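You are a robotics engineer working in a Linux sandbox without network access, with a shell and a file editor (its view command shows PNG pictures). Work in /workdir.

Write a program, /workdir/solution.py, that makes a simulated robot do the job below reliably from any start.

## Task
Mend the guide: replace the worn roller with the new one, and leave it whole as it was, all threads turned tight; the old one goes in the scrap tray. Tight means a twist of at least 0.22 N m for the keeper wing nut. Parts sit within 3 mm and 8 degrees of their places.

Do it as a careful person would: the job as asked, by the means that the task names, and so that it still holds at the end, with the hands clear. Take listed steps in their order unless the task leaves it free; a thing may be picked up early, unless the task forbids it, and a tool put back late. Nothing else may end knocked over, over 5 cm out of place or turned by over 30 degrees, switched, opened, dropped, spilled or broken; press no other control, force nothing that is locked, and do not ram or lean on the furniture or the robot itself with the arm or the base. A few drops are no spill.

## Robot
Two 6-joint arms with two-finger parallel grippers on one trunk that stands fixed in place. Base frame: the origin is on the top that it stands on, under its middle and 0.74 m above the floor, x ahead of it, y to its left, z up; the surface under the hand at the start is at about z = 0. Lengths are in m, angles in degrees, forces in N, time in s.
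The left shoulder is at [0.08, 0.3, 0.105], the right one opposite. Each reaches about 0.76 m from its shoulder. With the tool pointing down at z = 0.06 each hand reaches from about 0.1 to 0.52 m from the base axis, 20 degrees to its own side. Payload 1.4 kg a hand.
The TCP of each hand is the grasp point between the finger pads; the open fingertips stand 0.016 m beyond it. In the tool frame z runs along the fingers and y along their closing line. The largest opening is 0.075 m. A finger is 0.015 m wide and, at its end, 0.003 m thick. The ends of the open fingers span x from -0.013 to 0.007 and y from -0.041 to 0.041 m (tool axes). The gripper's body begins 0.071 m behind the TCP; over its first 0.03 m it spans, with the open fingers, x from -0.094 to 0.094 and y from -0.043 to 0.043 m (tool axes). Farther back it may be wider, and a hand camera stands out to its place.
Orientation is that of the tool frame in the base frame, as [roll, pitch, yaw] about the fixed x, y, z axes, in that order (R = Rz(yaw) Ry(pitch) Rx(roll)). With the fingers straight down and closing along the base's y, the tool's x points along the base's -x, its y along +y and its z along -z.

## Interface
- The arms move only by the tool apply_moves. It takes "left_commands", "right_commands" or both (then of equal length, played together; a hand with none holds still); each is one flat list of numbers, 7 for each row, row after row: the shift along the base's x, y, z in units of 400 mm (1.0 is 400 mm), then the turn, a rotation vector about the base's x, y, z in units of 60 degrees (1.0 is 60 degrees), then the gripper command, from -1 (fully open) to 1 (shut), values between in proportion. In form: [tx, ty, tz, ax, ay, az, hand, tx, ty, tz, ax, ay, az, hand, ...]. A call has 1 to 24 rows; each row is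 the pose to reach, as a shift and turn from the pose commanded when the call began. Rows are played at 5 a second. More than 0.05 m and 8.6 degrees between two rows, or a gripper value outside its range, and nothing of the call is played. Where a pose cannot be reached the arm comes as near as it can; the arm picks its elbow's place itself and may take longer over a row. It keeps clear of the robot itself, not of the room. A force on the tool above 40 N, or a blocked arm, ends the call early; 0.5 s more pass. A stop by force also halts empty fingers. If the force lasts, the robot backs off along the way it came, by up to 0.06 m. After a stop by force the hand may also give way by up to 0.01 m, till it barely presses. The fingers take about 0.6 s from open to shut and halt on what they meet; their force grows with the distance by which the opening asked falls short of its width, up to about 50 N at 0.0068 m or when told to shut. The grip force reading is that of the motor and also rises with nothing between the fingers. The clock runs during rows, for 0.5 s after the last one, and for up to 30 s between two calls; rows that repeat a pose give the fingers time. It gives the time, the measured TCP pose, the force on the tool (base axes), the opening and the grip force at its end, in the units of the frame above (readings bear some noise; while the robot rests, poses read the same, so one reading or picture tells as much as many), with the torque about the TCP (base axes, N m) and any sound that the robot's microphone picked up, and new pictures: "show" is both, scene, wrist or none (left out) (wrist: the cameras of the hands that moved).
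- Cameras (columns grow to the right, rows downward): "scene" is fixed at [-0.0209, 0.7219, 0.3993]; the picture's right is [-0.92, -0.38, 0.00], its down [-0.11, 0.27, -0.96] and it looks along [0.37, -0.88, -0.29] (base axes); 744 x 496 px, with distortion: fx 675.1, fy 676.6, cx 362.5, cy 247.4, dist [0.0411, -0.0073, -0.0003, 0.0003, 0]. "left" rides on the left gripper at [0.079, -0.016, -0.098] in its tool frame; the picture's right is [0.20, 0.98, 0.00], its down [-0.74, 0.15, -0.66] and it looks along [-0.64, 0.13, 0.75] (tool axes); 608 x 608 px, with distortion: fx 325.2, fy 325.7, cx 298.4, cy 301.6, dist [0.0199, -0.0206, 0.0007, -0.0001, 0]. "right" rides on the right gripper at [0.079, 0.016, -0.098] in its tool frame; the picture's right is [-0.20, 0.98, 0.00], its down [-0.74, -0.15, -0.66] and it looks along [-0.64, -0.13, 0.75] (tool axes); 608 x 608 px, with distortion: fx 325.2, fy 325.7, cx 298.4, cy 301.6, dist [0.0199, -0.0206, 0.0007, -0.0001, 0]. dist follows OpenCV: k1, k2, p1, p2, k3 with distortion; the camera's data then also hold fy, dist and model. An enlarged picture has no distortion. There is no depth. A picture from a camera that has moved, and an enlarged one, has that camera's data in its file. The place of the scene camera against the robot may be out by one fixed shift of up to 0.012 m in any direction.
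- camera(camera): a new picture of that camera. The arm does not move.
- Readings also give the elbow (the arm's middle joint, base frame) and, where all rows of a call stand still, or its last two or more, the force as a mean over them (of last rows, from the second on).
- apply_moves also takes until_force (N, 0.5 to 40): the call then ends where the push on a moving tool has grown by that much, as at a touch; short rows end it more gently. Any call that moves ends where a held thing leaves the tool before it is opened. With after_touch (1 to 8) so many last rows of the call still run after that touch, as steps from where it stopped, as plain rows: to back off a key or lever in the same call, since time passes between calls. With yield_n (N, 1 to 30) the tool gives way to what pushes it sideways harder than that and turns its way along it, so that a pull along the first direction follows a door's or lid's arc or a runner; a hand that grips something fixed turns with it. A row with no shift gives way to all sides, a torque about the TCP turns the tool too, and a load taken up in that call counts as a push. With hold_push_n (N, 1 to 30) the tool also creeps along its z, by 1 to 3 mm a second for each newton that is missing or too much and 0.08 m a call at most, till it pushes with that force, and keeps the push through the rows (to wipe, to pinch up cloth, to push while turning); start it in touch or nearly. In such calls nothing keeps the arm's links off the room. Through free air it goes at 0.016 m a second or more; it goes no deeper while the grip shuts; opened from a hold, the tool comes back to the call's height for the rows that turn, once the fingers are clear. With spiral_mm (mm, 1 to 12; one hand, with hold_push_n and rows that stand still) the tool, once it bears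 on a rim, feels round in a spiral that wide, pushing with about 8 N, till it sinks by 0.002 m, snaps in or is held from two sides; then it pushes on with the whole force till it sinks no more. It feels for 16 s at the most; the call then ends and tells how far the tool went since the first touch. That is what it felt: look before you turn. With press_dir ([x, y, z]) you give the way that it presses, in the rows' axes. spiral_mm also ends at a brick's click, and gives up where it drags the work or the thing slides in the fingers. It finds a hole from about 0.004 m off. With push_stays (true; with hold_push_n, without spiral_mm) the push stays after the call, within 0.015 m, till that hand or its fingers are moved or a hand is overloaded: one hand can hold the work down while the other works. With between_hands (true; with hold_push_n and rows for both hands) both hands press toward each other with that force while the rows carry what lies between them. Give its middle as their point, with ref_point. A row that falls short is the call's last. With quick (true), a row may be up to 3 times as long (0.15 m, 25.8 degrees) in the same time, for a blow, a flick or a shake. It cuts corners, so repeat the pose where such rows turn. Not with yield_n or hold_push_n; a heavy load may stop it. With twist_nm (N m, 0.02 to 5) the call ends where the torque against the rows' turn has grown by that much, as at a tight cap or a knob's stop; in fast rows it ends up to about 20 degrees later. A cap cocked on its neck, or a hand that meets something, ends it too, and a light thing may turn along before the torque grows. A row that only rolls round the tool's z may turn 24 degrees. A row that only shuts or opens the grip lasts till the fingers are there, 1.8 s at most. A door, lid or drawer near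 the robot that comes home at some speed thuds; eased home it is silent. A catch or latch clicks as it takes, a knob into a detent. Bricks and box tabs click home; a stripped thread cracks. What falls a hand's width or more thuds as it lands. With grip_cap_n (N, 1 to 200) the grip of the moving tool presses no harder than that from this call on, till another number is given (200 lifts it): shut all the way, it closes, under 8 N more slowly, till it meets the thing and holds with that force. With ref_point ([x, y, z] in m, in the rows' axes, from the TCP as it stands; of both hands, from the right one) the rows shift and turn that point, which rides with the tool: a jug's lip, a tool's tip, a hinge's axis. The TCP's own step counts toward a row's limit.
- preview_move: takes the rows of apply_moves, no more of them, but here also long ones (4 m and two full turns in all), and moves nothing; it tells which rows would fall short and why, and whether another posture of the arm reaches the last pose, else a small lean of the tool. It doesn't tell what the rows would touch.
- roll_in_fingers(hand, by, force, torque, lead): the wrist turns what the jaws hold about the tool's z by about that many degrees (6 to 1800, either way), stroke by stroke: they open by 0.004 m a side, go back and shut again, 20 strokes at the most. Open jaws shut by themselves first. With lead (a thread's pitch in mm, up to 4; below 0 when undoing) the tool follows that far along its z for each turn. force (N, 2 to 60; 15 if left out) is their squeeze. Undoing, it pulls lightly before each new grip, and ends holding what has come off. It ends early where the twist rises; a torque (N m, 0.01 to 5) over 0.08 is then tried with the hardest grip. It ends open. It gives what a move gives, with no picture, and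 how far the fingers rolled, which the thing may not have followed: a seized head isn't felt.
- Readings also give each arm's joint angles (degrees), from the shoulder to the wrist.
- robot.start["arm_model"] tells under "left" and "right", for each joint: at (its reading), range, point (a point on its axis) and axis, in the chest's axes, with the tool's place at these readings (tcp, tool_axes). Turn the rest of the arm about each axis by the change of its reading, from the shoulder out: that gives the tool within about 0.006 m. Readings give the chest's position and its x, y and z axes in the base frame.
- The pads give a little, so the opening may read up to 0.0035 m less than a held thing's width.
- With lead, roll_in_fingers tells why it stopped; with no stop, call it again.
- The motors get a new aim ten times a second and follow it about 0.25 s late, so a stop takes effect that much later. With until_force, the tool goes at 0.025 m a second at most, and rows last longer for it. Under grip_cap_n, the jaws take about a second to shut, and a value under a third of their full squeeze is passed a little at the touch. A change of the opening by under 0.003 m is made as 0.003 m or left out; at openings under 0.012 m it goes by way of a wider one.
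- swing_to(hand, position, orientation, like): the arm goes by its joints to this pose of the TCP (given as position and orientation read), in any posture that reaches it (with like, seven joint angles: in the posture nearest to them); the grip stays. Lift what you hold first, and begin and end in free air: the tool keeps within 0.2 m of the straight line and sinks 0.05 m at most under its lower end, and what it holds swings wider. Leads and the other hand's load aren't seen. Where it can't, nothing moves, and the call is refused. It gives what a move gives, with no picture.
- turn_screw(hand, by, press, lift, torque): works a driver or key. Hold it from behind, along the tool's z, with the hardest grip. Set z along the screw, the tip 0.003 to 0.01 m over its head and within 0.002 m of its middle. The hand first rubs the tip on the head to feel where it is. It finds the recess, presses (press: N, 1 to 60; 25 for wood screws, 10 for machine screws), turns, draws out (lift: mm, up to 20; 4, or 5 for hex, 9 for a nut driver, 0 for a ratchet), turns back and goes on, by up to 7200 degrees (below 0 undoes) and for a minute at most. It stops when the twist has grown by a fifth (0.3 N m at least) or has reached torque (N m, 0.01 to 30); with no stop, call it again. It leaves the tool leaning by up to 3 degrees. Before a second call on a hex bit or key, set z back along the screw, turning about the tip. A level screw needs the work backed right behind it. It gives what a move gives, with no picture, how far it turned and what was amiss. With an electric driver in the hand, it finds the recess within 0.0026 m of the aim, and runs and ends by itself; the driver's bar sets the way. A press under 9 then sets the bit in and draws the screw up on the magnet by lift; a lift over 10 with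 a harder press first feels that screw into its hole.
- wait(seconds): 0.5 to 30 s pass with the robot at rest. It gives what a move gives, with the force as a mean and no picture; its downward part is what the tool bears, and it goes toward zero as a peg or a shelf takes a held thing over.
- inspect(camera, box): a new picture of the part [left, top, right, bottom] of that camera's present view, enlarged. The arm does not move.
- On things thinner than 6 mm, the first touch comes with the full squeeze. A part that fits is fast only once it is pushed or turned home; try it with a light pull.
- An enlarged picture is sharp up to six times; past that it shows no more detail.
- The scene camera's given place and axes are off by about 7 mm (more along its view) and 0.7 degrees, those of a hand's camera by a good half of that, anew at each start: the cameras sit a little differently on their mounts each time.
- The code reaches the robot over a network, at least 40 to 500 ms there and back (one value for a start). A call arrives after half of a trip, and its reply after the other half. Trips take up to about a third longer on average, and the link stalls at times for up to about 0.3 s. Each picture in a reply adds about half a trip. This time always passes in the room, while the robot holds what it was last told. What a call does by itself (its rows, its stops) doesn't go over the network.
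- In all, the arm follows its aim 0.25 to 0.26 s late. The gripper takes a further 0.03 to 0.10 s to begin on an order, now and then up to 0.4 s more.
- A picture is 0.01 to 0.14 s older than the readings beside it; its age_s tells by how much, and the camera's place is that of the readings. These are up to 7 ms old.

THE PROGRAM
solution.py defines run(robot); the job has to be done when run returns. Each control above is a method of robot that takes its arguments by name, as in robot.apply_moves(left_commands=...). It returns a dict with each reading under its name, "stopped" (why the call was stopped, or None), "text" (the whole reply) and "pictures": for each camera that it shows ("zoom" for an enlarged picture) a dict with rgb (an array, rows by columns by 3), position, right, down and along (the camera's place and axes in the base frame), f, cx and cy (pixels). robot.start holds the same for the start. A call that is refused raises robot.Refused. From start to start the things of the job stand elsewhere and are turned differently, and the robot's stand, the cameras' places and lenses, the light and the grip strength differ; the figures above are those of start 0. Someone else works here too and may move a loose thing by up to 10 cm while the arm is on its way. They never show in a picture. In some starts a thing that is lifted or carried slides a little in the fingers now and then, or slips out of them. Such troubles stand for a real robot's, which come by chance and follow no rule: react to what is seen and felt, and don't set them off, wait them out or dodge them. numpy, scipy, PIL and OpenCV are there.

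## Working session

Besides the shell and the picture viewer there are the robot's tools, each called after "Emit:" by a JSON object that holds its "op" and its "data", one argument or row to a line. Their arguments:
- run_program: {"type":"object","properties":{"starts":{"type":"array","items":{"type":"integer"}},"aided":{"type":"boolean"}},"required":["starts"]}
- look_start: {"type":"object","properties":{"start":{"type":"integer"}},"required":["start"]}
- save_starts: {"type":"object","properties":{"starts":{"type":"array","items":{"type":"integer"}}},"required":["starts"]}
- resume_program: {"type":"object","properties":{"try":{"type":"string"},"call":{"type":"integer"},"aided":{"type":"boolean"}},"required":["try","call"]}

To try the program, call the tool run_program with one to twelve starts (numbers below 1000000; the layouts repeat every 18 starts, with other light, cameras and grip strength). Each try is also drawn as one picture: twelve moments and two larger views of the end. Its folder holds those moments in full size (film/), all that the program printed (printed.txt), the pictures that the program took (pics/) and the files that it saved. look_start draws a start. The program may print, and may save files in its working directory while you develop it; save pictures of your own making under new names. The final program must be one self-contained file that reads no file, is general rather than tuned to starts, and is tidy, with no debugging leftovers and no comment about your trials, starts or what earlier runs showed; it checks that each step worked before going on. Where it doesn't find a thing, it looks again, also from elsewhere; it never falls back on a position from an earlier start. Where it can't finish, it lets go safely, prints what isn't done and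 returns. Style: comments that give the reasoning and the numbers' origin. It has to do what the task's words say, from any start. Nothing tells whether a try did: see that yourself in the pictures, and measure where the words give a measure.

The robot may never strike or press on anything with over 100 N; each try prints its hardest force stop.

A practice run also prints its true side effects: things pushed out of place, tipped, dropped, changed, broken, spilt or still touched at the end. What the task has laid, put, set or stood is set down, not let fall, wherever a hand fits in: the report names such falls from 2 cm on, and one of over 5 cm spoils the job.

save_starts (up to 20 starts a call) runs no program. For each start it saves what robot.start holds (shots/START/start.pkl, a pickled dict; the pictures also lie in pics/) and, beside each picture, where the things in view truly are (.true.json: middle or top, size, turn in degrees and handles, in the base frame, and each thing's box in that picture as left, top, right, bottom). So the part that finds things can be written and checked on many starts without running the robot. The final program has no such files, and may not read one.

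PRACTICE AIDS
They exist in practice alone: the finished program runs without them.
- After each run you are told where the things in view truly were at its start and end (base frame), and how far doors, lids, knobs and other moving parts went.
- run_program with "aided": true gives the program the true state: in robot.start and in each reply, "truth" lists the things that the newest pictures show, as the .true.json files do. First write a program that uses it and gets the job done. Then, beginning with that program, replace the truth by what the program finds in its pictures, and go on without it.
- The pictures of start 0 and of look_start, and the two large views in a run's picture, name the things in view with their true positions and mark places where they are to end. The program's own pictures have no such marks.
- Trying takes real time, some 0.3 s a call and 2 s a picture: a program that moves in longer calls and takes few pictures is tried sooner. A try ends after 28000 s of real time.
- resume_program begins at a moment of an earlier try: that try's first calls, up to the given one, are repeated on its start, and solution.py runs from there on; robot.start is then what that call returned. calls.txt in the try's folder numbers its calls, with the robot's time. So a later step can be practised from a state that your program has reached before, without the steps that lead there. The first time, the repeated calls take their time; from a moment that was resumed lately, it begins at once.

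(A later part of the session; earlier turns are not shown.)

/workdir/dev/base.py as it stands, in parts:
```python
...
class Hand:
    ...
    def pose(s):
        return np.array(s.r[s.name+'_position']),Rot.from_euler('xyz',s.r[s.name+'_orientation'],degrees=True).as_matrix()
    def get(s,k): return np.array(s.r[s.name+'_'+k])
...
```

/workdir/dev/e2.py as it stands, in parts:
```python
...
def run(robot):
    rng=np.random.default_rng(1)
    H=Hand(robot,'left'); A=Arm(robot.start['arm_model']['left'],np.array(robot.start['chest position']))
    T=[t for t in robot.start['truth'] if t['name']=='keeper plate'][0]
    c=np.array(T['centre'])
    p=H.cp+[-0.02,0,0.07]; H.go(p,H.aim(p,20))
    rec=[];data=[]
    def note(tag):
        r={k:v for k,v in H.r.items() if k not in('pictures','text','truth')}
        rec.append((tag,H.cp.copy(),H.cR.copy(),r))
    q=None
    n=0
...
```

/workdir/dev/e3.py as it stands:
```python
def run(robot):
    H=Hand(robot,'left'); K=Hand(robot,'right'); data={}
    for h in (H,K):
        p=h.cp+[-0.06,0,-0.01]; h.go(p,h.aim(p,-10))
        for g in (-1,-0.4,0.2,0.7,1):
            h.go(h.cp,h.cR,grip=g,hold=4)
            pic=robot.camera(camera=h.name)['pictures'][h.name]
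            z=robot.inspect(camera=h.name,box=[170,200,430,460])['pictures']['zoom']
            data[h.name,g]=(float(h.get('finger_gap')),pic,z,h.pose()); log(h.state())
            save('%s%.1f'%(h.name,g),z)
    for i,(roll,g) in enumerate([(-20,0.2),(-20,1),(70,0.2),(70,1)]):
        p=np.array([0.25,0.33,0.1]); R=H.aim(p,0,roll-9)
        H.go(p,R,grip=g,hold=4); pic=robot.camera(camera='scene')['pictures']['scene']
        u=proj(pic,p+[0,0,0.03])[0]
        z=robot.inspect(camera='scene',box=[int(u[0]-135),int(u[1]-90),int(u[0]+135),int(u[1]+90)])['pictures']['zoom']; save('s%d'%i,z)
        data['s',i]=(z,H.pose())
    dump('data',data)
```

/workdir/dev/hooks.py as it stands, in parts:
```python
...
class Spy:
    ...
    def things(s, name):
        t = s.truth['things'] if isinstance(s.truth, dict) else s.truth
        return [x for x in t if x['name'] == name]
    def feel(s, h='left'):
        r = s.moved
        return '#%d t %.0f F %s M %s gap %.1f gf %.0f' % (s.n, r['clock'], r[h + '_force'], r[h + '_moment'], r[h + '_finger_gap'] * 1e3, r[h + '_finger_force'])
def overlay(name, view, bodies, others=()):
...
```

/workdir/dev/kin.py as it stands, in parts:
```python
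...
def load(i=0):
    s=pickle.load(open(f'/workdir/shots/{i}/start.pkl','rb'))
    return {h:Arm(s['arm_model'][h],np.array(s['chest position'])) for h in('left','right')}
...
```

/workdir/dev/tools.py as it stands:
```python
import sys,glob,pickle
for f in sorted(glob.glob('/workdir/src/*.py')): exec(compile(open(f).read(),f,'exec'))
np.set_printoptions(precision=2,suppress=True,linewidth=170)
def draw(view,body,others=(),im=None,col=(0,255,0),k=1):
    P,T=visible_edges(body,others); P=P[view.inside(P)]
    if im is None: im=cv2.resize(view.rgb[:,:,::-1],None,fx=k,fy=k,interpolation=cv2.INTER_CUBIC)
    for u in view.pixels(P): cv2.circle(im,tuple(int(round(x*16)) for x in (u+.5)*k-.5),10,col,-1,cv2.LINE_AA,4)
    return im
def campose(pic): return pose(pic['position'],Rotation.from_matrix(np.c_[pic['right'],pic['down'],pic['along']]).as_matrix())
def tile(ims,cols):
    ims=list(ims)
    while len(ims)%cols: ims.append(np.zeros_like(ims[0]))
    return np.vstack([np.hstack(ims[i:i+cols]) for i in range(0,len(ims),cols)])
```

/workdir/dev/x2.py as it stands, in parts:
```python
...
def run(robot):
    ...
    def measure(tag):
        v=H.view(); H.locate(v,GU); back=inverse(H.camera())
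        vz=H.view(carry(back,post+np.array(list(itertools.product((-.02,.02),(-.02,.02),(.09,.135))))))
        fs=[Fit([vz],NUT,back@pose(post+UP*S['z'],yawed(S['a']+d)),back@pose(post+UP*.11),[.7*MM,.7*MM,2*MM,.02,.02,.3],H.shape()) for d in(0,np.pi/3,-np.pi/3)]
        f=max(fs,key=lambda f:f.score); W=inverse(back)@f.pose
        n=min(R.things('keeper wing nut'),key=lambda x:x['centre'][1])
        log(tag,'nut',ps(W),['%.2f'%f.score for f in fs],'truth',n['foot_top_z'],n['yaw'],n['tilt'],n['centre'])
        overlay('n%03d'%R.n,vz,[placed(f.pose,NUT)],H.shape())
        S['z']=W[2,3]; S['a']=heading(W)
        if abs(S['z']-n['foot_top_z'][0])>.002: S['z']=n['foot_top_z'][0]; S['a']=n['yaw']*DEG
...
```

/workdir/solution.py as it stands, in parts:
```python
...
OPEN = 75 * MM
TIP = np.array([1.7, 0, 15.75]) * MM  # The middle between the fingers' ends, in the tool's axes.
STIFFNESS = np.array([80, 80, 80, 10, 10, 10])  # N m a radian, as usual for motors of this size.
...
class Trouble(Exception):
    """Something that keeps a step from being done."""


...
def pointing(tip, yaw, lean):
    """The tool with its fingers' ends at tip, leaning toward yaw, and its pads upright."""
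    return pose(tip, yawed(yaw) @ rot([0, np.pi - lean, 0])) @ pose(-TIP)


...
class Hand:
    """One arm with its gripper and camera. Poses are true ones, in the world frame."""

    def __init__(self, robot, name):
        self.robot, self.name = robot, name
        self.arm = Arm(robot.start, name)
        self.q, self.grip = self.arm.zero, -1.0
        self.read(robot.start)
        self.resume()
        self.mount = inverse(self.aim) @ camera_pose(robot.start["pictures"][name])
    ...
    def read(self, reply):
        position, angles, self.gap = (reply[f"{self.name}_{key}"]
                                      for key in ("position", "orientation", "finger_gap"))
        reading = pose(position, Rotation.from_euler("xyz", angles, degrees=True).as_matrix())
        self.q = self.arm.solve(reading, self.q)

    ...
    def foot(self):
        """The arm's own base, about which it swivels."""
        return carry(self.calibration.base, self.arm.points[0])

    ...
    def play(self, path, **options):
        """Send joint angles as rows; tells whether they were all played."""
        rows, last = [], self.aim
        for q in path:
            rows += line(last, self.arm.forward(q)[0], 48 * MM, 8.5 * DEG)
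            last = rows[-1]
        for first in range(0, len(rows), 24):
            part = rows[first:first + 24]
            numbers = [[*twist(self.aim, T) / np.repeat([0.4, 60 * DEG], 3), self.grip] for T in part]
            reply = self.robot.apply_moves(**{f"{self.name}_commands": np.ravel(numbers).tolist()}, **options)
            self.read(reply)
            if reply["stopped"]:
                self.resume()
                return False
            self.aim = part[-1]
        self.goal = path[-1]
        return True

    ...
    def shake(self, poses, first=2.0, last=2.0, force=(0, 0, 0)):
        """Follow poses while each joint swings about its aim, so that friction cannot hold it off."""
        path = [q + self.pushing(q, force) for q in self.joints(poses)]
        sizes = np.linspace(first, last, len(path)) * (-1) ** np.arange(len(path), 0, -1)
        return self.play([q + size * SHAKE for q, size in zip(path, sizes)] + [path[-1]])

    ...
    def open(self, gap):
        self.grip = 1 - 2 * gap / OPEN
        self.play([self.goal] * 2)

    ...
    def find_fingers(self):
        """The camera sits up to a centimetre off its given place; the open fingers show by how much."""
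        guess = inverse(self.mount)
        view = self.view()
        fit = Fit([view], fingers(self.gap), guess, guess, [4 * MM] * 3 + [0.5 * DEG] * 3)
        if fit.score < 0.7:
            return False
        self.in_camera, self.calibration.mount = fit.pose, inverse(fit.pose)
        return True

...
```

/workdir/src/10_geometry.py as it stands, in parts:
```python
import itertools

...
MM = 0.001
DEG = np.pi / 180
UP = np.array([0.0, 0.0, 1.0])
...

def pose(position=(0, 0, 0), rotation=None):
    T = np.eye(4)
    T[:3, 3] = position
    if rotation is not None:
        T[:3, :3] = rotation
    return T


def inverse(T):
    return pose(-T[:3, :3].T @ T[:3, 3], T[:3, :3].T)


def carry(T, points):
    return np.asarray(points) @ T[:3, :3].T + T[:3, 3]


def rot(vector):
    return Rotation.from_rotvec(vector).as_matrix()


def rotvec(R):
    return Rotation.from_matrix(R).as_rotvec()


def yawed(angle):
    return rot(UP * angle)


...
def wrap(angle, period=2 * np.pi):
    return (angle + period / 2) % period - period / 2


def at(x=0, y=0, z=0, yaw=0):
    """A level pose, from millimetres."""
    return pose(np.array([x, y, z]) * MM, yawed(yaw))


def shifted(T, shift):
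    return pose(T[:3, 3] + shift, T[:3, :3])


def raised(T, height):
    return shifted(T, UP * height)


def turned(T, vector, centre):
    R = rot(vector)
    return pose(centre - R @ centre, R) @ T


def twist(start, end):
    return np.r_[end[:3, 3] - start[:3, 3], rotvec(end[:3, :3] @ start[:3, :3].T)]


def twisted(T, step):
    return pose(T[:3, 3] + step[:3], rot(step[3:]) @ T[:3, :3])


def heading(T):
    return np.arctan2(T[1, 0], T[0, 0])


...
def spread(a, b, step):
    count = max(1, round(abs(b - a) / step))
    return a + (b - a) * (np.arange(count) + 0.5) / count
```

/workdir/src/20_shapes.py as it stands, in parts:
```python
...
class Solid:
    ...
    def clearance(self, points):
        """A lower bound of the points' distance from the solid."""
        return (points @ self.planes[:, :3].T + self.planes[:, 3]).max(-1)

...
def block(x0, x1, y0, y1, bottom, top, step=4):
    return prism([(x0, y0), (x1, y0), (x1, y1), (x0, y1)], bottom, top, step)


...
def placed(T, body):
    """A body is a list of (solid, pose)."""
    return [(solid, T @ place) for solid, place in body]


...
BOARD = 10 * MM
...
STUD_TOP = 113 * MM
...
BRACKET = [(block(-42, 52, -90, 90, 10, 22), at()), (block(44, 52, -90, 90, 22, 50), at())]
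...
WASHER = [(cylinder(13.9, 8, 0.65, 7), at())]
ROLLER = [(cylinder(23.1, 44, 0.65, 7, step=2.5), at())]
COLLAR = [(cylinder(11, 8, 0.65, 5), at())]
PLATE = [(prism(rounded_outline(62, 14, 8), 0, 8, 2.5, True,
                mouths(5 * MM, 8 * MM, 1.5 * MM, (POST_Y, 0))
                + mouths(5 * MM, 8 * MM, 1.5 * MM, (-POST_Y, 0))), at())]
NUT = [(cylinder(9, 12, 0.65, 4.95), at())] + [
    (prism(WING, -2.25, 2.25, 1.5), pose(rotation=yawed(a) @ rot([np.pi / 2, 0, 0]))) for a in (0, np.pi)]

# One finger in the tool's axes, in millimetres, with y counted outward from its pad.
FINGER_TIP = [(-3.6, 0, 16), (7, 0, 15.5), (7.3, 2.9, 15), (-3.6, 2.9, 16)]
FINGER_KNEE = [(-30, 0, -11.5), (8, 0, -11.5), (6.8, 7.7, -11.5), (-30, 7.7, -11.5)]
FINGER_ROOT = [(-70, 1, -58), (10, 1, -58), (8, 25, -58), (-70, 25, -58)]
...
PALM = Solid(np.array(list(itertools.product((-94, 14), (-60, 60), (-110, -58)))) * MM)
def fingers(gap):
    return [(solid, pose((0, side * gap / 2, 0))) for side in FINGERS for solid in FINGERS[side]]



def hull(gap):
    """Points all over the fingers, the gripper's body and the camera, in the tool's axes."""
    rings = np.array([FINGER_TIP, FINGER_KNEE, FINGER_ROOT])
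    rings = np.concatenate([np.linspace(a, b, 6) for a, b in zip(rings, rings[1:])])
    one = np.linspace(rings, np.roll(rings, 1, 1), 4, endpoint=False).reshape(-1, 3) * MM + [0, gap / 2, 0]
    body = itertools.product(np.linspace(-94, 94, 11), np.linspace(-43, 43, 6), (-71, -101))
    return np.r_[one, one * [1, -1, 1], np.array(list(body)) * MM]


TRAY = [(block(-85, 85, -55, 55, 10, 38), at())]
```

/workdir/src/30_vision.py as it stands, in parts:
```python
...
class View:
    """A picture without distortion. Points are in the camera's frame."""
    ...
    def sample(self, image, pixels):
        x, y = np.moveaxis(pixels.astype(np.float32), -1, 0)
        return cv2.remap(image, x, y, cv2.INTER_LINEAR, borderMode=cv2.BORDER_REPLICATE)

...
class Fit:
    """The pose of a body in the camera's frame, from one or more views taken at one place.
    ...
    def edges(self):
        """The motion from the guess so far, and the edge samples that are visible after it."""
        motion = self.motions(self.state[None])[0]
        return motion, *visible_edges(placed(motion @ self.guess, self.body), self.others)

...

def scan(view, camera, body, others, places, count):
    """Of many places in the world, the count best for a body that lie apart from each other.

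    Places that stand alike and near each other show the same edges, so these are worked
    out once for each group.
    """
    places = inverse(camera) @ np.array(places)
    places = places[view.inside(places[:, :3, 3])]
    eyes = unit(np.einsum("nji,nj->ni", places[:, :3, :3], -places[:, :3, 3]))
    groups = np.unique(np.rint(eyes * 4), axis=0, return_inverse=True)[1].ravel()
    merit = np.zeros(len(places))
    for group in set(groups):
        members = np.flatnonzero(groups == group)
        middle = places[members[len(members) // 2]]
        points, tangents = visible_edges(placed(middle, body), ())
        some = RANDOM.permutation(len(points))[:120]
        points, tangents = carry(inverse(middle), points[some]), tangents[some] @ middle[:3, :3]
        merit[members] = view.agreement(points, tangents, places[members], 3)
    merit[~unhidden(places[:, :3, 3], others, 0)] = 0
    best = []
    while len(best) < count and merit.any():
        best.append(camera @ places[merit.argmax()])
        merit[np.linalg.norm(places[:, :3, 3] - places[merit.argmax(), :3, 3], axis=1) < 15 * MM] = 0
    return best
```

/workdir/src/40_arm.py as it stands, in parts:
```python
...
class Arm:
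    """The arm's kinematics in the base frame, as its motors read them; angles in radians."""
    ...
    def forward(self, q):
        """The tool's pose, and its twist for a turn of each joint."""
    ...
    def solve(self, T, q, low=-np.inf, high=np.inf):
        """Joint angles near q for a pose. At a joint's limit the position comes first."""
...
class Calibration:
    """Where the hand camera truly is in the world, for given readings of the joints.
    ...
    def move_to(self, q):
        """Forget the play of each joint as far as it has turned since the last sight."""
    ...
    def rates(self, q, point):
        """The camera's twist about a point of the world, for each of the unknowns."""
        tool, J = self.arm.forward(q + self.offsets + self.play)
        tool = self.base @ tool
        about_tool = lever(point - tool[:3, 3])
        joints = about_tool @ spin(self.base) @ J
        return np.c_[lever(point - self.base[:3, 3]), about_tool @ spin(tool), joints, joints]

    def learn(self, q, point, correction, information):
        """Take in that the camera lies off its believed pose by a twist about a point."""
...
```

```bash
cd /workdir; cp -r src /tmp/src_v0
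python3 - <<'E'
import re
p='src/20_shapes.py'; s=open(p).read()
s=s.replace('''

TRAY = [(block(-85, 85, -55, 55, 10, 38), at())]
''','')
s=s.replace('''for a in (0, np.pi)]

# One finger''','''for a in (0, np.pi)]
TRAY = [(block(-82, 82, -52, 52, 0, 4), at())] + [
    (wall, at(yaw=a)) for wall in (block(-85, 85, 52, 55, 0, 28), block(82, 85, -52, 52, 0, 28)) for a in (0, np.pi)]

# One finger''')
s=s.replace("\n\n\n\ndef hull","\n\n\ndef hull")
open(p,'w').write(s)
p='src/30_vision.py'; s=open(p).read()
s=s.replace("\n\n\n\ndef scan","\n\n\ndef scan")
open(p,'w').write(s)
E
cat > src/50_hand.py <<'E'


# ------------------------------------------------------------------- hands

OPEN = 75 * MM
TIP = np.array([1.7, 0, 15.75]) * MM  # The middle between the fingers' ends, in the tool's axes.
STIFFNESS = np.array([80, 80, 80, 10, 10, 10])  # N m a radian, as usual for motors of this size.
ROOM = 4.5 * DEG  # Kept free at the joints' limits, for shaking.


class Trouble(Exception):
    """Something that keeps a step from being done."""


def camera_pose(picture):
    axes = np.c_[picture["right"], picture["down"], picture["along"]]
    return pose(picture["position"], rot(rotvec(axes)))


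def pointing(tip, yaw, lean):
    """The tool with its fingers' ends at tip, leaning toward yaw, and its pads upright."""
    return pose(tip, yawed(yaw) @ rot([0, np.pi - lean, 0])) @ pose(-TIP)


def facing(tool, near):
    """The yaw of a tool's pose, as pointing takes it, within half a turn of near."""
    return near + wrap(np.arctan2(-tool[0, 1], tool[1, 1]) - near)


def line(start, end, step=25 * MM, turn=7 * DEG):
    way = twist(start, end)
    count = 1 + int(max(np.linalg.norm(way[:3]) / step, np.linalg.norm(way[3:]) / turn))
    return [twisted(start, way * (k + 1) / count) for k in range(count)]


def friction(q):
    """How far each joint trails its aim; the shoulder's grows with the load as the arm stretches.

    The signs are such that the joints' swings nearly cancel at the tool.
    """
    return np.array([0.38, 0.9 + 1.1 * q[1], -1.0, 0.95, 0.72, 0.68]) * DEG


class Hand:
    """One arm with its gripper and camera. Poses are true ones, in the world frame."""

    def __init__(self, robot, name):
        self.robot, self.name = robot, name
        self.arm = Arm(robot.start, name)
        self.q, self.grip, self.sag = self.arm.zero, -1.0, np.zeros(6)
        self.load, self.awake = None, False
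        self.read(robot.start)
        self.resume()
        self.mount = inverse(self.aim) @ camera_pose(robot.start["pictures"][name])
        self.lens = View(robot.start["pictures"][name])
        self.in_camera = inverse(self.mount)
        self.calibration = Calibration(self.arm, self.mount)

    def read(self, reply):
        position, angles, self.gap, moment = (reply[f"{self.name}_{key}"] for key in (
            "position", "orientation", "finger_gap", "moment"))
        reading = pose(position, Rotation.from_euler("xyz", angles, degrees=True).as_matrix())
        self.q, self.torque = self.arm.solve(reading, self.q), moment[2]

    def resume(self):
        """Count further rows from where the arm stands, as the robot does after a stop."""
        self.goal, self.aim = self.q, self.arm.forward(self.q)[0]

    # ---- where it is and where it gets to

    def camera(self):
        return self.calibration.camera(self.q)

    def tool(self, q=None):
        return self.calibration.camera(self.q if q is None else q) @ self.in_camera

    def miss(self, T):
        """How far the fingers' ends are from where they would be at this pose of the tool."""
        return carry(self.tool(), TIP) - carry(T, TIP)

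    def foot(self):
        """The arm's own base, about which it swivels."""
        return carry(self.calibration.base, self.arm.points[0])[:2]

    def bearing(self, point):
        way = point[:2] - self.foot()
        return np.arctan2(way[1], way[0])

    def distance(self, point):
        return np.linalg.norm(point[:2] - self.foot())

    def rest(self):
        """A pose straight ahead of the shoulder, above everything and out of the other hand's way."""
        return self.calibration.base @ pointing(self.arm.points[0] * [1, 1, 0] + [0.28, 0, 0.165], 0, 20 * DEG)

    def joints(self, poses, start=None):
        """Joint angles along a path."""
        path = [self.goal if start is None else start]
        for T in poses:
            path.append(self.calibration.joints(T @ inverse(self.in_camera), path[-1], ROOM))
        return path[1:]

    def reaches(self, T):
        """Whether the arm gets to a pose with its elbow still well bent."""
        q = self.joints([T], self.arm.zero)[0]
        return abs(twist(self.tool(q), T)).max() < 0.002 and q[2] > 35 * DEG

    def extent(self):
        """Points all over the gripper and its load, in the tool's axes."""
        return np.r_[hull(self.gap), carry(self.load.in_hand, self.load.points)] if self.load else hull(self.gap)

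    # ---- moving

    def pushing(self, q, force):
        """How far beyond q the soft joints have to aim to push upward with this force."""
        return self.arm.forward(q)[1][2] * force / STIFFNESS

    def play(self, path=(), gap=None, **options):
        """Send joint angles as rows, the fingers going to gap first; tells whether all were played."""
        rows = [self.aim]
        if gap is not None:
            self.grip = 1 - 2 * min(gap / OPEN, 1)
            rows.append(self.aim)
        weight = self.load.weight if self.load else 0
        for q in path:
            rows += line(rows[-1], self.arm.forward(q + self.sag + self.pushing(q, weight))[0], 0.14, 25 * DEG)
            self.goal = q
        for first in range(0, len(rows) - 1, 24):
            part = rows[first:first + 25]
            quick = {"quick": True} if any(len(line(a, b, 49 * MM, 8.5 * DEG)) > 1 for a, b in zip(part, part[1:])) else {}
            numbers = [[*twist(self.aim, T) / np.repeat([0.4, 60 * DEG], 3), self.grip] for T in part[1:]]
            reply = self.robot.apply_moves(**{f"{self.name}_commands": np.ravel(numbers).tolist()}, **quick, **options)
            self.read(reply)
            self.aim = part[-1]
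            if reply["stopped"]:
                self.resume()
            if self.load and (self.gap < self.load.width - 4 * MM or "left the tool" in str(reply["stopped"])):
                part, self.load = self.load, None
                part.lost = True
                raise Trouble(f"the {part.name} slipped out of the fingers")
            if reply["stopped"]:
                return False
        return True

    def shake(self, poses, first=2.0, last=2.0, force=0.0, before=(), gap=None):
        """Follow poses while each joint swings about its aim, so that friction cannot hold it off.

        The swing goes from first to last times the friction; force is a push upward.
        """
        path = self.joints([*before, *poses])
        sizes = np.linspace(first, last, len(poses)) * (-1) ** np.arange(len(poses), 0, -1)
        sizes = np.r_[np.zeros(len(before)), sizes, 0]
        return self.play([q + self.pushing(q, force) + size * friction(q)
                          for q, size in zip(path + path[-1:], sizes)], gap)

    def slide(self, T, step=4 * MM, force=0.0, gap=None):
        """Go straight to a pose near by, gently enough to be in touch with things."""
        way = line(self.tool(self.goal), T, step)
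        self.shake(way + [T] * 4, 2.3, 1.5, force, gap=gap)

    def settle(self, T, within=2.5 * MM, size=4.3, before=(), gap=None):
        """Come to a pose in free air, by a swing that dies away. What remains is partly chance
        and partly sag, so the more of it is made up for, the larger it is."""
        for _ in range(4):
            if not self.shake([T] * 12, size, 1, before=before, gap=gap):
                raise Trouble("the arm met something on its way")
            before, gap = (), None
            miss = np.linalg.norm(self.miss(self.tool(self.goal)))
            self.sag += (self.goal - self.q) * np.clip(miss / (4 * MM), 0.25, 0.8)
            if miss < within:
                return

    # ---- seeing

    def shape(self):
        """The gripper, as a body in the camera's frame."""
        return placed(self.in_camera, fingers(self.gap) + [(PALM, np.eye(4))])

    def view(self, points=None):
        """A new picture, enlarged to a square round these points of the world if given."""
        if points is None:
            picture = self.robot.camera(camera=self.name)["pictures"][self.name]
        else:
            pixels = self.lens.pixels(carry(inverse(self.camera()), points))
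            size = np.clip(np.ptp(pixels, axis=0).max(), 100, self.lens.size.min())
            corner = np.clip((pixels.min(0) + pixels.max(0) - size) / 2, 0, self.lens.size - size)
            box = np.r_[corner, corner + size].astype(int).tolist()
            picture = self.robot.inspect(camera=self.name, box=box)["pictures"]["zoom"]
        self.q = self.arm.solve(camera_pose(picture) @ inverse(self.mount), self.q)
        self.calibration.move_to(self.q)
        return View(picture)

    def fit(self, views, body, place, doubt, others=(), pivot=None):
        """Fit a body near a place in the world; doubt is a twist in the world's axes."""
        back = inverse(self.camera())
        if pivot is None:
            pivot = carry(place, np.mean([carry(T, solid.corners.mean(0)) for solid, T in body], 0))
        fit = Fit(views, body, back @ place, back @ pose(pivot), doubt, self.shape() + placed(back, others))
        fit.place = self.camera() @ fit.pose
        return fit

    def find_fingers(self, view):
        """The camera sits up to a centimetre off its given place; the open fingers show by how much."""
        guess = inverse(self.mount)
        fit = Fit([view], fingers(self.gap), guess, guess, [4 * MM] * 3 + [0.5 * DEG] * 3)
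        if fit.score > 0.7:
            self.in_camera, self.calibration.mount = fit.pose, inverse(fit.pose)
        return fit.score > 0.7

    def locate(self, views, guide, others=()):
        """Correct the camera's pose by the sight of the guide."""
        pivot = at(z=90)
        H = self.calibration.rates(self.q, pivot[:3, 3])
        doubt = np.sqrt(np.diag(H @ self.calibration.covariance @ H.T)) + np.repeat([1.2 * MM, 0.4 * DEG], 3)
        fit = self.fit(views, guide, np.eye(4), doubt, others, pivot[:3, 3])
        if fit.score > 0.5:
            self.calibration.learn(self.q, pivot[:3, 3], twist(pivot, inverse(fit.place) @ pivot), fit.information)
        return fit.score > 0.5
E
cat > src/60_job.py <<'E'


# --------------------------------------------------------------------- job

LEAN = 22 * DEG  # Leaning outward, the hand reaches over the guide wherever it stands.
PITCH = 1.25 * MM  # The studs are M8.
SHOULDER = 84 * MM  # Below it a post is thicker than its stud.
SEAT = 100 * MM  # A tight nut's underside.
THREAD_TOP = 108 * MM  # Above it a nut is free, and only slides on the stud's plain end.
TIGHT = 0.3  # N m; a third more than is asked for.


class Part:
    """width is what the fingers span, and hold the height of their ends over its underside.

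    The hand leans along the part's x axis. A part that is not round looks the same after half a turn.
    """

    def __init__(self, name, body, width=0, hold=0, weight=0, home=None, is_round=True):
        self.name, self.body, self.weight, self.home, self.is_round = name, body, weight, home, is_round
        self.width, self.hold = width * MM, hold * MM
        self.points = np.concatenate([carry(T, solid.edges[::5, 0]) for solid, T in body])
        self.height, self.radius = self.points[:, 2].max(), np.hypot(*self.points[:, :2].T).max()
        self.pose, self.mounted, self.lost, self.in_hand = home, home is not None, home is None, None

    @property
    def position(self):
        return self.pose[:3, 3]

    def shape(self):
        return placed(self.pose, self.body)

    def surroundings(self, margin):
        middle = carry(self.pose, UP * self.height / 2)
        reach = np.array([self.radius, self.radius, self.height / 2]) + margin
        return middle + np.r_[np.diag(reach), -np.diag(reach)]

    def face(self, way):
        """Of the poses that look alike, take the one whose x axis is nearest to way."""
        x, y, _ = way @ self.pose[:3, :3]
        self.pose = self.pose @ at(yaw=np.arctan2(y, x) if self.is_round else np.pi * (x < 0))


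def room(points, obstacles, floor=-np.inf):
    """How far points stay from the obstacles and above the floor."""
    return min([points[:, 2].min() - floor]
               + [solid.clearance(carry(inverse(T), points)).min() for solid, T in obstacles])


class Job:
    def __init__(self, robot):
        self.left, self.right = Hand(robot, "left"), Hand(robot, "right")
        self.active = self.left
        sides = (44, -44)
        across = -np.pi / 2
        self.nuts = [Part("wing nut", NUT, 18, 4.5, 0.2, at(0, y, 100, across), False) for y in sides]
        self.collars = [Part("collar", COLLAR, 22, 3, 0.1, at(0, y, 92)) for y in sides]
        self.plate = Part("keeper plate", PLATE, 28, 3, 0.5, at(0, 0, 84, across), False)
        self.washers = [Part("washer", WASHER, 28, 3, 0.2, at(0, y, z)) for z in (74, 22) for y in sides]
        self.rollers = [Part("roller", ROLLER, 46, 25, 0.5, at(0, y, 30)) for y in sides]
        self.new = Part("new roller", ROLLER, 46, 25, 0.5)
        self.tray = Part("scrap tray", TRAY, is_round=False)
        self.worn, self.washer = self.rollers[0], self.washers[0]
        self.parts = [*self.nuts, *self.collars, self.plate, *self.washers, *self.rollers, self.new, self.tray]

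    def steps(self):
        above = [*self.collars, self.plate, self.washer]
        return [("find the guide", self.survey),
                *[("unscrew a wing nut", partial(self.unscrew, nut)) for nut in self.nuts],
                *[(f"take off the {part.name}", partial(self.lay_aside, part)) for part in above],
                ("put the worn roller in the scrap tray", self.scrap),
                *[(f"put on the {part.name}", partial(self.put_on, part)) for part in [self.new, *above[::-1]]],
                *[("screw on and tighten a wing nut", partial(self.fasten, nut)) for nut in self.nuts[::-1]],
                ("draw the hands back", self.withdraw)]

    # ---- what stands where

    def guide(self, *without):
        return BRACKET + [piece for part in self.parts if part.mounted and part not in without
                          for piece in part.shape()]

    def obstacles(self, *without):
        return BRACKET + [piece for part in self.parts if not part.lost and part not in without
                          for piece in part.shape()]

    def lookout(self, hand, target):
        """Go to where the camera has a wide view of the bench round target."""
        yaw, distance = hand.bearing(target), hand.distance(target)
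        tip = hand.foot() + np.clip(distance - 0.1, 0.2, 0.38) * np.array([np.cos(yaw), np.sin(yaw)])
        self.travel(hand, pointing(np.r_[tip, 0.165], yaw, np.interp(distance, [0.2, 0.32], [0, 20 * DEG])), 6 * MM)

    def wake(self, hand):
        """Raise a hand from its start. Shaken free of friction it stands at its aim, which is then known."""
        hand.shake([hand.rest()] * 16, 4.5, 1, before=line(hand.tool(), hand.rest()))
        hand.resume()
        for turn in (0, 0.5, -0.5):
            if turn:
                hand.settle(hand.rest(), before=line(hand.tool(), turned(hand.rest(), UP * turn, hand.rest()[:3, 3])))
            if hand.find_fingers(hand.view()):
                hand.awake = True
                return
        raise Trouble("the camera does not show the fingers")

    def use(self, hand):
        """Only one hand is over the work at a time."""
        if hand is not self.active:
            self.withdraw()
            self.active = hand
        if not hand.awake:
            self.wake(hand)
            if hand is self.right:
                for y in (-0.04, 0.04):
                    self.lookout(hand, np.array([-0.05, y]))
                    hand.locate([hand.view()], self.guide())
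        return hand

    def survey(self):
        hand = self.use(self.left)
        guide = self.guide()
        places = [at(x, y, 0, yaw * DEG) for x in range(240, 500, 10) for y in range(-150, 400, 10)
                  for yaw in range(0, 180, 10)]
        for target in ([0.37, 0.1], [0.37, 0.3], [0.35, -0.1]):
            self.lookout(hand, carry(hand.calibration.base, [*target, 0]))
            view = hand.view()
            found = scan(view, hand.camera(), guide, hand.shape(), hand.calibration.base @ places, 3)
            fits = [hand.fit([view], guide, T @ at(yaw=yaw), [8 * MM] * 3 + [0.04, 0.04, 0.08])
                    for T in found for yaw in (0, np.pi)]
            best = max(fits, key=lambda fit: fit.score)
            if best.score > 0.55:
                break
        else:
            raise Trouble("the guide is not to be seen")
        base = inverse(pose([*best.place[:2, 3], 0], yawed(heading(best.place)))) @ hand.calibration.base
        self.left.calibration.base, self.right.calibration.base = base, base
        hand.locate([view], guide)

        # The worn roller is the stained, darker one.
        shades = []
        for turn in (-0.5, 0.6, 0):
            self.travel(hand, pointing(np.array([-0.03, 0.02, 0.15]), hand.bearing(np.zeros(2)) + turn, LEAN))
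            view = hand.view()
            if hand.locate([view], guide):
                shades.append([self.shade(hand, view, roller) for roller in self.rollers])
        if not shades:
            raise Trouble("the guide is not where it was seen")
        if np.argmin(np.sum(shades, 0)) == 1:
            for part in self.rollers + self.washers:
                part.pose = part.home = at(yaw=np.pi) @ part.home
        self.worn.name, self.new.home = "worn roller", self.worn.home

    def shade(self, hand, view, roller):
        """The brightness of a roller's wall where it faces the camera."""
        x, y, _ = carry(inverse(roller.pose), hand.camera()[:3, 3])
        points = [[roller.radius * np.cos(a), roller.radius * np.sin(a), z]
                  for a in np.arctan2(y, x) + np.linspace(-0.7, 0.7, 7) for z in spread(0, roller.height, 6 * MM)]
        pixels = view.pixels(carry(inverse(hand.camera()) @ roller.pose, points))
        return np.median(view.sample(view.rgb, pixels[None]).min(-1))

    def measure(self, hand, part, view, doubt):
        """Fit a part near where it is believed to be; doubt is in millimetres and degrees."""
        fit = hand.fit([view], part.body, part.pose, np.array(doubt) * np.repeat([MM, DEG], 3), self.obstacles(part))
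        if fit.score > 0.5:
            part.pose = fit.place
        return fit.score > 0.5

    def check(self, hand, part):
        """Look closely at a part, and at the guide too when the part is on it."""
        view = hand.view(part.surroundings(12 * MM))
        if part.mounted:
            hand.locate([hand.view(), view], self.guide(part), part.shape())
        return self.measure(hand, part, view, [1.5, 1.5, 2, 2, 2, 3] if part.mounted else [4, 4, 3, 3, 3, 6])

    def search(self, part):
        """Look over the bench for a part, from near where it last was outward."""
        part.lost, part.mounted = True, False
        last = np.array([-0.03, -0.2]) if part.pose is None else part.position[:2]
        targets = [last] + sorted((np.array([x, y]) for x in (-0.13, 0.03) for y in np.arange(-0.44, 0.45, 0.22)),
                                  key=lambda target: np.linalg.norm(target - last))
        for target in targets:
            hand = self.use(min((self.left, self.right), key=lambda hand: hand.distance(target)
                                - 0.1 * (hand is self.active)))
            hand.play(gap=OPEN)
            self.lookout(hand, target)
            if self.spot(hand, part, target):
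                part.lost = False
                return
        raise Trouble(f"the {part.name} is nowhere to be seen")

    def spot(self, hand, part, target):
        """Look for a part in the whole picture, then closely at the likeliest places."""
        step = max(part.radius / 5, 4 * MM)
        steps = np.arange(-0.24, 0.24, step)
        yaws = [0] if part.is_round else spread(0, np.pi, 2 * step / part.radius)
        places = [pose([target[0] + x, target[1] + y, BOARD], R) for R in map(yawed, yaws) for x in steps for y in steps]
        view, obstacles = hand.view(), self.obstacles(part)
        hidden = hand.shape() + placed(inverse(hand.camera()), obstacles)
        doubt = [1.5 * step, 1.5 * step, 4 * MM] + [10 * DEG if part.body is ROLLER else 2 * DEG] * 2 + [12 * DEG]
        fits = [hand.fit([view], part.body, T, doubt, obstacles)
                for T in scan(view, hand.camera(), part.body, hidden, places, 6)]
        for fit in sorted(fits, key=lambda fit: -fit.score)[:3]:
            part.pose = fit.place
            if fit.score > 0.5 and room(carry(part.pose, part.points), obstacles) > -3 * MM and self.check(hand, part):
                return True
        return False

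    # ---- moving about

    def travel(self, hand, T, within=2.5 * MM, gap=None):
        """To a pose, over whatever lies between; friction may let the tool sink by a centimetre."""
        start, obstacles, points = hand.tool(hand.goal), self.obstacles(hand.load), hand.extent()
        for height in np.arange(0, 0.2, 0.015):
            ends = [raised(P, max(0, height - P[2, 3])) for P in (start, T)]
            if all(room(carry(P, points), obstacles, BOARD) > 14 * MM for P in [ends[0], *line(*ends, 15 * MM)]):
                break
        way = [P for a, b in zip([start, *ends], [*ends, T]) if abs(twist(a, b)).max() > 0.001 for P in line(a, b)]
        hand.settle(T, within, before=way, gap=gap)

    def withdraw(self):
        self.travel(self.active, self.active.rest(), 10 * MM)

    # ---- picking up

    def grip_for(self, hand, part):
        """A pose of the tool and an opening with which it gets round a part and touches nothing else."""
        ahead = hand.bearing(part.position)
        if part.mounted and part.body is COLLAR:
            ahead += wrap(-ahead, np.pi)  # Closing along the plate, the fingers cannot sink beside it.
        part.face(yawed(ahead)[:, 0])
        obstacles = self.obstacles(part)
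        turns = np.array([0, 15, -15, 30, -30, 50, -50, 70, -70, 90, -90] if part.is_round else [0, 180]) * DEG
        spares = (22 * MM, 10 * MM) if part.body is ROLLER else (14 * MM, 8 * MM)
        for lean, spare, turn in itertools.product((LEAN, 12 * DEG, 30 * DEG, 0), spares, turns):
            T = part.pose @ pointing(UP * part.hold, turn, lean)
            if room(carry(raised(T, 2.5 * MM), hull(part.width + spare)), obstacles) > 2 * MM \
                    and hand.reaches(T) and hand.reaches(raised(T, part.height + 10 * MM)):
                return T, part.width + spare
        return None

    def take(self, hand, part):
        """Pick up a part, and lift it clear of its post or of the bench."""
        if hand.load is part:
            return
        for _ in range(4):
            if part.lost:
                self.search(part)
            if hand is self.left and not part.mounted and not self.grip_for(hand, part):
                self.pass_over(part, self.right)
            grip = self.grip_for(self.use(hand), part)
            if not grip:
                raise Trouble(f"there is no way to take hold of the {part.name}")
            top = STUD_TOP if part.mounted else carry(part.pose, part.points)[:, 2].max()
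            self.travel(hand, raised(grip[0], top + 12 * MM - carry(grip[0], TIP)[2]), gap=grip[1])
            believed = part.position
            part.lost = not self.check(hand, part)
            grip = self.grip_for(hand, part)
            if grip and not part.lost and np.linalg.norm(part.position - believed) < 8 * MM:
                break
        else:
            raise Trouble(f"the {part.name} cannot be seen clearly")
        T = grip[0]
        hand.slide(T, 6 * MM)
        for _ in range(2):
            if np.linalg.norm(hand.miss(T) * [0.7, 0.7, 1]) > 1.5 * MM:
                hand.shake([T] * 12, 3.3, 1)
        hand.play(gap=0)
        if abs(hand.gap - part.width) > 2.5 * MM:
            raise Trouble(f"the fingers missed the {part.name}")
        self.lift(hand, part)

    def lift(self, hand, part):
        """Raise a part that has just been gripped; the fingers have centred it between them."""
        tool = hand.tool()
        part.face(-tool[:3, 0])
        part.in_hand = inverse(tool) @ part.pose
        part.in_hand[1, 3] -= carry(part.in_hand, UP * part.hold)[1]
        hand.load, on_post, part.mounted = part, part.mounted, False
        if on_post:
            T = raised(tool, STUD_TOP + 10 * MM - part.position[2])
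            hand.slide(T)
            if hand.miss(T)[2] < -6 * MM:
                hand.shake([T] * 12, 3.5, 2)
            if hand.miss(T)[2] < -6 * MM:
                raise Trouble(f"the {part.name} sticks on its post")

    # ---- setting down

    def free_spot(self, part, hands, near):
        """A place on the board, near a point, which these hands reach and where they have room."""
        obstacles = self.obstacles(part)
        spots = [np.array([x, y, BOARD]) for x in np.arange(-0.135, 0.06, 0.015) for y in np.arange(-0.36, 0.37, 0.015)]
        spots = [p for p in spots if all(0.22 < hand.distance(p) < 0.52 for hand in hands)]
        for p in sorted(spots, key=lambda p: np.linalg.norm(p[:2] - near) + 2 * max(
                0, max(hand.distance(p) for hand in hands) - 0.34)):
            place = pose(p, yawed(hands[0].bearing(p)))
            points = carry(place, part.points)
            if points[:, 0].min() > -0.165 and room(points, obstacles) > 35 * MM and all(room(carry(
                    pointing(p + UP * part.hold, hand.bearing(p), LEAN), hull(OPEN)), obstacles) > 15 * MM
                    for hand in hands):
                return place
        raise Trouble(f"there is no free place for the {part.name}")

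    def check_load(self, hand, view=None):
        """See how a part sits in the fingers, where it may have slid."""
        part = hand.load
        part.pose = hand.tool() @ part.in_hand
        view = view or hand.view(part.surroundings(10 * MM))
        part.pose = hand.tool() @ part.in_hand
        seen = self.measure(hand, part, view, [2.5, 2.5, 2.5, 4, 4, 3])
        part.face(-hand.tool()[:3, 0])
        part.in_hand = inverse(hand.tool()) @ part.pose
        return seen

    def set_down(self, hand, place):
        """Lower what a hand holds till it rests at a place, let go and rise."""
        part = hand.load
        self.travel(hand, raised(place, 16 * MM) @ inverse(part.in_hand), 4 * MM)
        self.check_load(hand)
        hand.slide(raised(place, -5 * MM) @ inverse(part.in_hand))
        part.pose = pose([*(hand.tool() @ part.in_hand)[:2, 3], place[2, 3]], place[:3, :3])
        self.let_go(hand, part.height - part.hold + 12 * MM)
        part.lost = not self.check(hand, part)

    def let_go(self, hand, rise):
        """Ease the push, open the fingers and rise."""
        part, hand.load = hand.load, None
        hand.play([hand.q])
        hand.slide(raised(hand.tool(), rise), 7 * MM, gap=part.width + 14 * MM)

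    def lay_aside(self, part):
        if part.mounted or self.left.load is part:
            self.take(self.left, part)
            self.set_down(self.left, self.free_spot(part, [self.left], np.array([-0.02, 0.2])))

    def pass_over(self, part, giver):
        """Set a part down where both hands reach it."""
        taker = self.left if giver is self.right else self.right
        self.take(giver, part)
        self.set_down(giver, self.free_spot(part, [giver, taker], (giver.foot() + taker.foot()) / 2 + [0.2, 0]))

    def scrap(self):
        """The tray stands on the right arm's side, so the left arm passes the worn roller over."""
        worn, tray = self.worn, self.tray
        if worn.mounted or self.left.load is worn:
            for part in (self.new, tray):
                if part.lost:
                    self.search(part)
            self.pass_over(worn, self.left)
        hand = self.right
        for _ in range(3):
            if hand.load is None:
                if tray.lost:
                    self.search(tray)
                self.take(hand, worn)
            place = pose(carry(tray.pose, UP * 4 * MM), yawed(hand.bearing(tray.position)))
            self.lookout(hand, tray.position)
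            if self.check(hand, tray) or self.spot(hand, tray, tray.position):
                self.set_down(hand, pose([*tray.position[:2], BOARD + 4 * MM], place[:3, :3]))
                return
            tray.lost = True
            self.set_down(hand, self.free_spot(worn, [hand], hand.tool()[:2, 3]))
        raise Trouble("the scrap tray does not stay in its place")

    # ---- onto the posts

    def thread_on(self, hand, place):
        """Lower what a hand holds over its stud or studs, down to place."""
        part = hand.load
        ledges = [z for z in (STUD_TOP, SHOULDER) if z > place[2, 3] + 2 * MM]

        def tool_at(z):
            return raised(place, z - place[2, 3]) @ inverse(part.in_hand)

        self.travel(hand, tool_at(STUD_TOP + 9 * MM))
        for _ in range(6):
            part.pose = hand.tool() @ part.in_hand
            near = part.surroundings(5 * MM)
            views = [hand.view(), hand.view(np.r_[near, near - 25 * MM * UP])]
            hand.locate(views, self.guide(), part.shape())
            self.check_load(hand, views[-1])
            hand.settle(tool_at(STUD_TOP + 4 * MM), 1.2 * MM, 3.5)
            if all(self.pass_ledge(hand, tool_at(ledge), tool_at(ledge - 5 * MM)) for ledge in ledges):
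                T = tool_at(place[2, 3])
                hand.slide(raised(T, -3 * MM))
                if hand.miss(T)[2] < 2.5 * MM:
                    part.pose, part.mounted = place, True
                    return
            hand.slide(tool_at(STUD_TOP + 9 * MM))
            hand.settle(tool_at(STUD_TOP + 9 * MM))
        raise Trouble(f"the {part.name} does not go on")

    def pass_ledge(self, hand, on, below):
        """Sink past a ledge. If the part comes to rest on it, feel round in a widening spiral."""
        hand.slide(below, 3 * MM)
        if hand.miss(on)[2] > -2.5 * MM:
            spiral = [shifted(below, yawed(0.8 * k)[:, 0] * k * 0.17 * MM) for k in range(20)]
            hand.shake(spiral + [below] * 3, 2.3, 2.0)
        return hand.miss(on)[2] < -2.5 * MM

    def put_on(self, part):
        hand = self.left
        self.take(hand, part)
        ahead = hand.bearing(part.home[:3, 3])
        part.pose = part.home
        part.face(yawed(ahead + wrap(-ahead, np.pi) * (part.body is COLLAR))[:, 0])
        place = part.pose
        self.thread_on(hand, place)
        self.let_go(hand, STUD_TOP + 10 * MM - place[2, 3] - part.hold)
        seen = self.check(hand, part)
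        if not seen or abs(part.position[2] - place[2, 3]) > 2.5 * MM:
            raise Trouble(f"the {part.name} does not sit in its place")
        part.pose = place

    # ---- the nuts

    def wrench(self, nut, yaw, slant):
        """The tool round a nut's hub, with the wings along yaw.

        Leaning by 12 degrees in its own frame, the tool has the wrist right over the stud, so
        that a stroke moves the three light joints alone. slant tips the whole stroke outward.
        """
        hub = np.r_[nut.home[:2, 3], nut.position[2] + 8 * MM]
        return turned(pointing(hub + UP * (nut.hold - 8 * MM), yaw, 12 * DEG),
                      -slant * yawed(self.left.bearing(hub))[:, 1], hub)

    def slant_for(self, nut):
        """The least slant with which both ends of a half turn are in reach."""
        ahead = self.left.bearing(nut.home[:3, 3])
        for slant in np.arange(0, 13) * DEG:
            if all(self.left.reaches(raised(self.wrench(nut, ahead + end, slant), THREAD_TOP - nut.position[2]))
                   for end in (-np.pi / 2, np.pi / 2)):
                return slant
        raise Trouble("a wing nut is out of reach")

    def sweep(self, nut, first, last, slant, step):
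        count = 1 + int(abs(last - first) / step)
        return [self.wrench(nut, yaw, slant) for yaw in np.linspace(first, last, count + 1)[1:]]

    def see_nut(self, nut, doubt):
        """Measure a nut's height and turn on its stud."""
        hand = self.left
        views = [hand.view(), hand.view(nut.surroundings(6 * MM))]
        hand.locate(views, self.guide(nut), nut.shape())
        for turn in (0, 60, -60):
            fit = hand.fit(views[1:], NUT, nut.pose @ at(yaw=turn * DEG), [0.7 * MM, 0.7 * MM, doubt, 0.03, 0.03, 0.3],
                           self.obstacles(nut))
            if fit.score > 0.58:
                nut.pose = pose([*nut.home[:2, 3], fit.place[2, 3]], yawed(heading(fit.place)))
                return True
        return False

    def approach(self, nut, slant):
        """Bring the wide open fingers down on either side of a nut."""
        hand = self.use(self.left)
        ahead = hand.bearing(nut.position)
        self.travel(hand, raised(self.wrench(nut, ahead, slant + 8 * DEG), 26 * MM), gap=62 * MM)
        if not self.see_nut(nut, 2 * MM):
            raise Trouble("a wing nut is not on its stud")
        hand.slide(self.wrench(nut, ahead, slant), 6 * MM)

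    def ready(self, nut, way, slant):
        """Turn the open fingers back against way as far as the wings allow, and look at the nut."""
        hand = self.left
        ahead = hand.bearing(nut.position)
        for look in (True, False):
            # The wings may stand 18 degrees askew between the pads before they touch them.
            back = wrap(way * (heading(nut.pose) - ahead) + 18 * DEG, np.pi) - 18 * DEG
            yaw = ahead + way * max(back, -92 * DEG)
            now, T = facing(hand.tool(hand.goal), ahead), self.wrench(nut, yaw, slant)
            if look or abs(yaw - now) > 10 * DEG or np.linalg.norm(hand.miss(T)) > 2.5 * MM:
                hand.settle(T, 2.5 * MM, 3.3, self.sweep(nut, now, yaw, slant, 21 * DEG), 62 * MM if look else None)
            if look:
                self.see_nut(nut, 1 * MM)
        return yaw

    def turn(self, nut, first, last, slant, step=21 * DEG, squeeze=2.2 * MM, **options):
        """Pinch the hub lightly, so that it can rock between the pads, and turn it."""
        hand = self.left
        done = hand.play(hand.joints(self.sweep(nut, first, last, slant, step)), nut.width - squeeze, **options)
        reached = facing(hand.tool(), last)
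        if abs(hand.gap - nut.width) < 2.5 * MM:
            height = np.clip(nut.position[2] + PITCH * (reached - first) / (2 * np.pi), SEAT, THREAD_TOP)
            nut.pose = pose([*nut.home[:2, 3], height], yawed(reached))
        return done

    def comes_off(self, nut):
        """Pull lightly on a pinched nut."""
        hand = self.left
        T, start = hand.tool(hand.goal), hand.tool()
        hand.shake([T] * 6, 2, 2, 2.0)
        rise = hand.miss(start)[2]
        if rise > 2.5 * MM:
            nut.pose = raised(nut.pose, rise)
            return True
        hand.shake([T] * 2)
        return False

    def unscrew(self, nut):
        hand = self.left
        if nut.mounted:
            slant, ahead = self.slant_for(nut), hand.bearing(nut.position)
            self.approach(nut, slant)
            for _ in range(26):
                yaw = self.ready(nut, 1, slant)
                if nut.position[2] > THREAD_TOP - 0.45 * MM and yaw < ahead - 20 * DEG:
                    self.turn(nut, yaw, ahead, slant)
                    yaw = ahead
                    if self.comes_off(nut):
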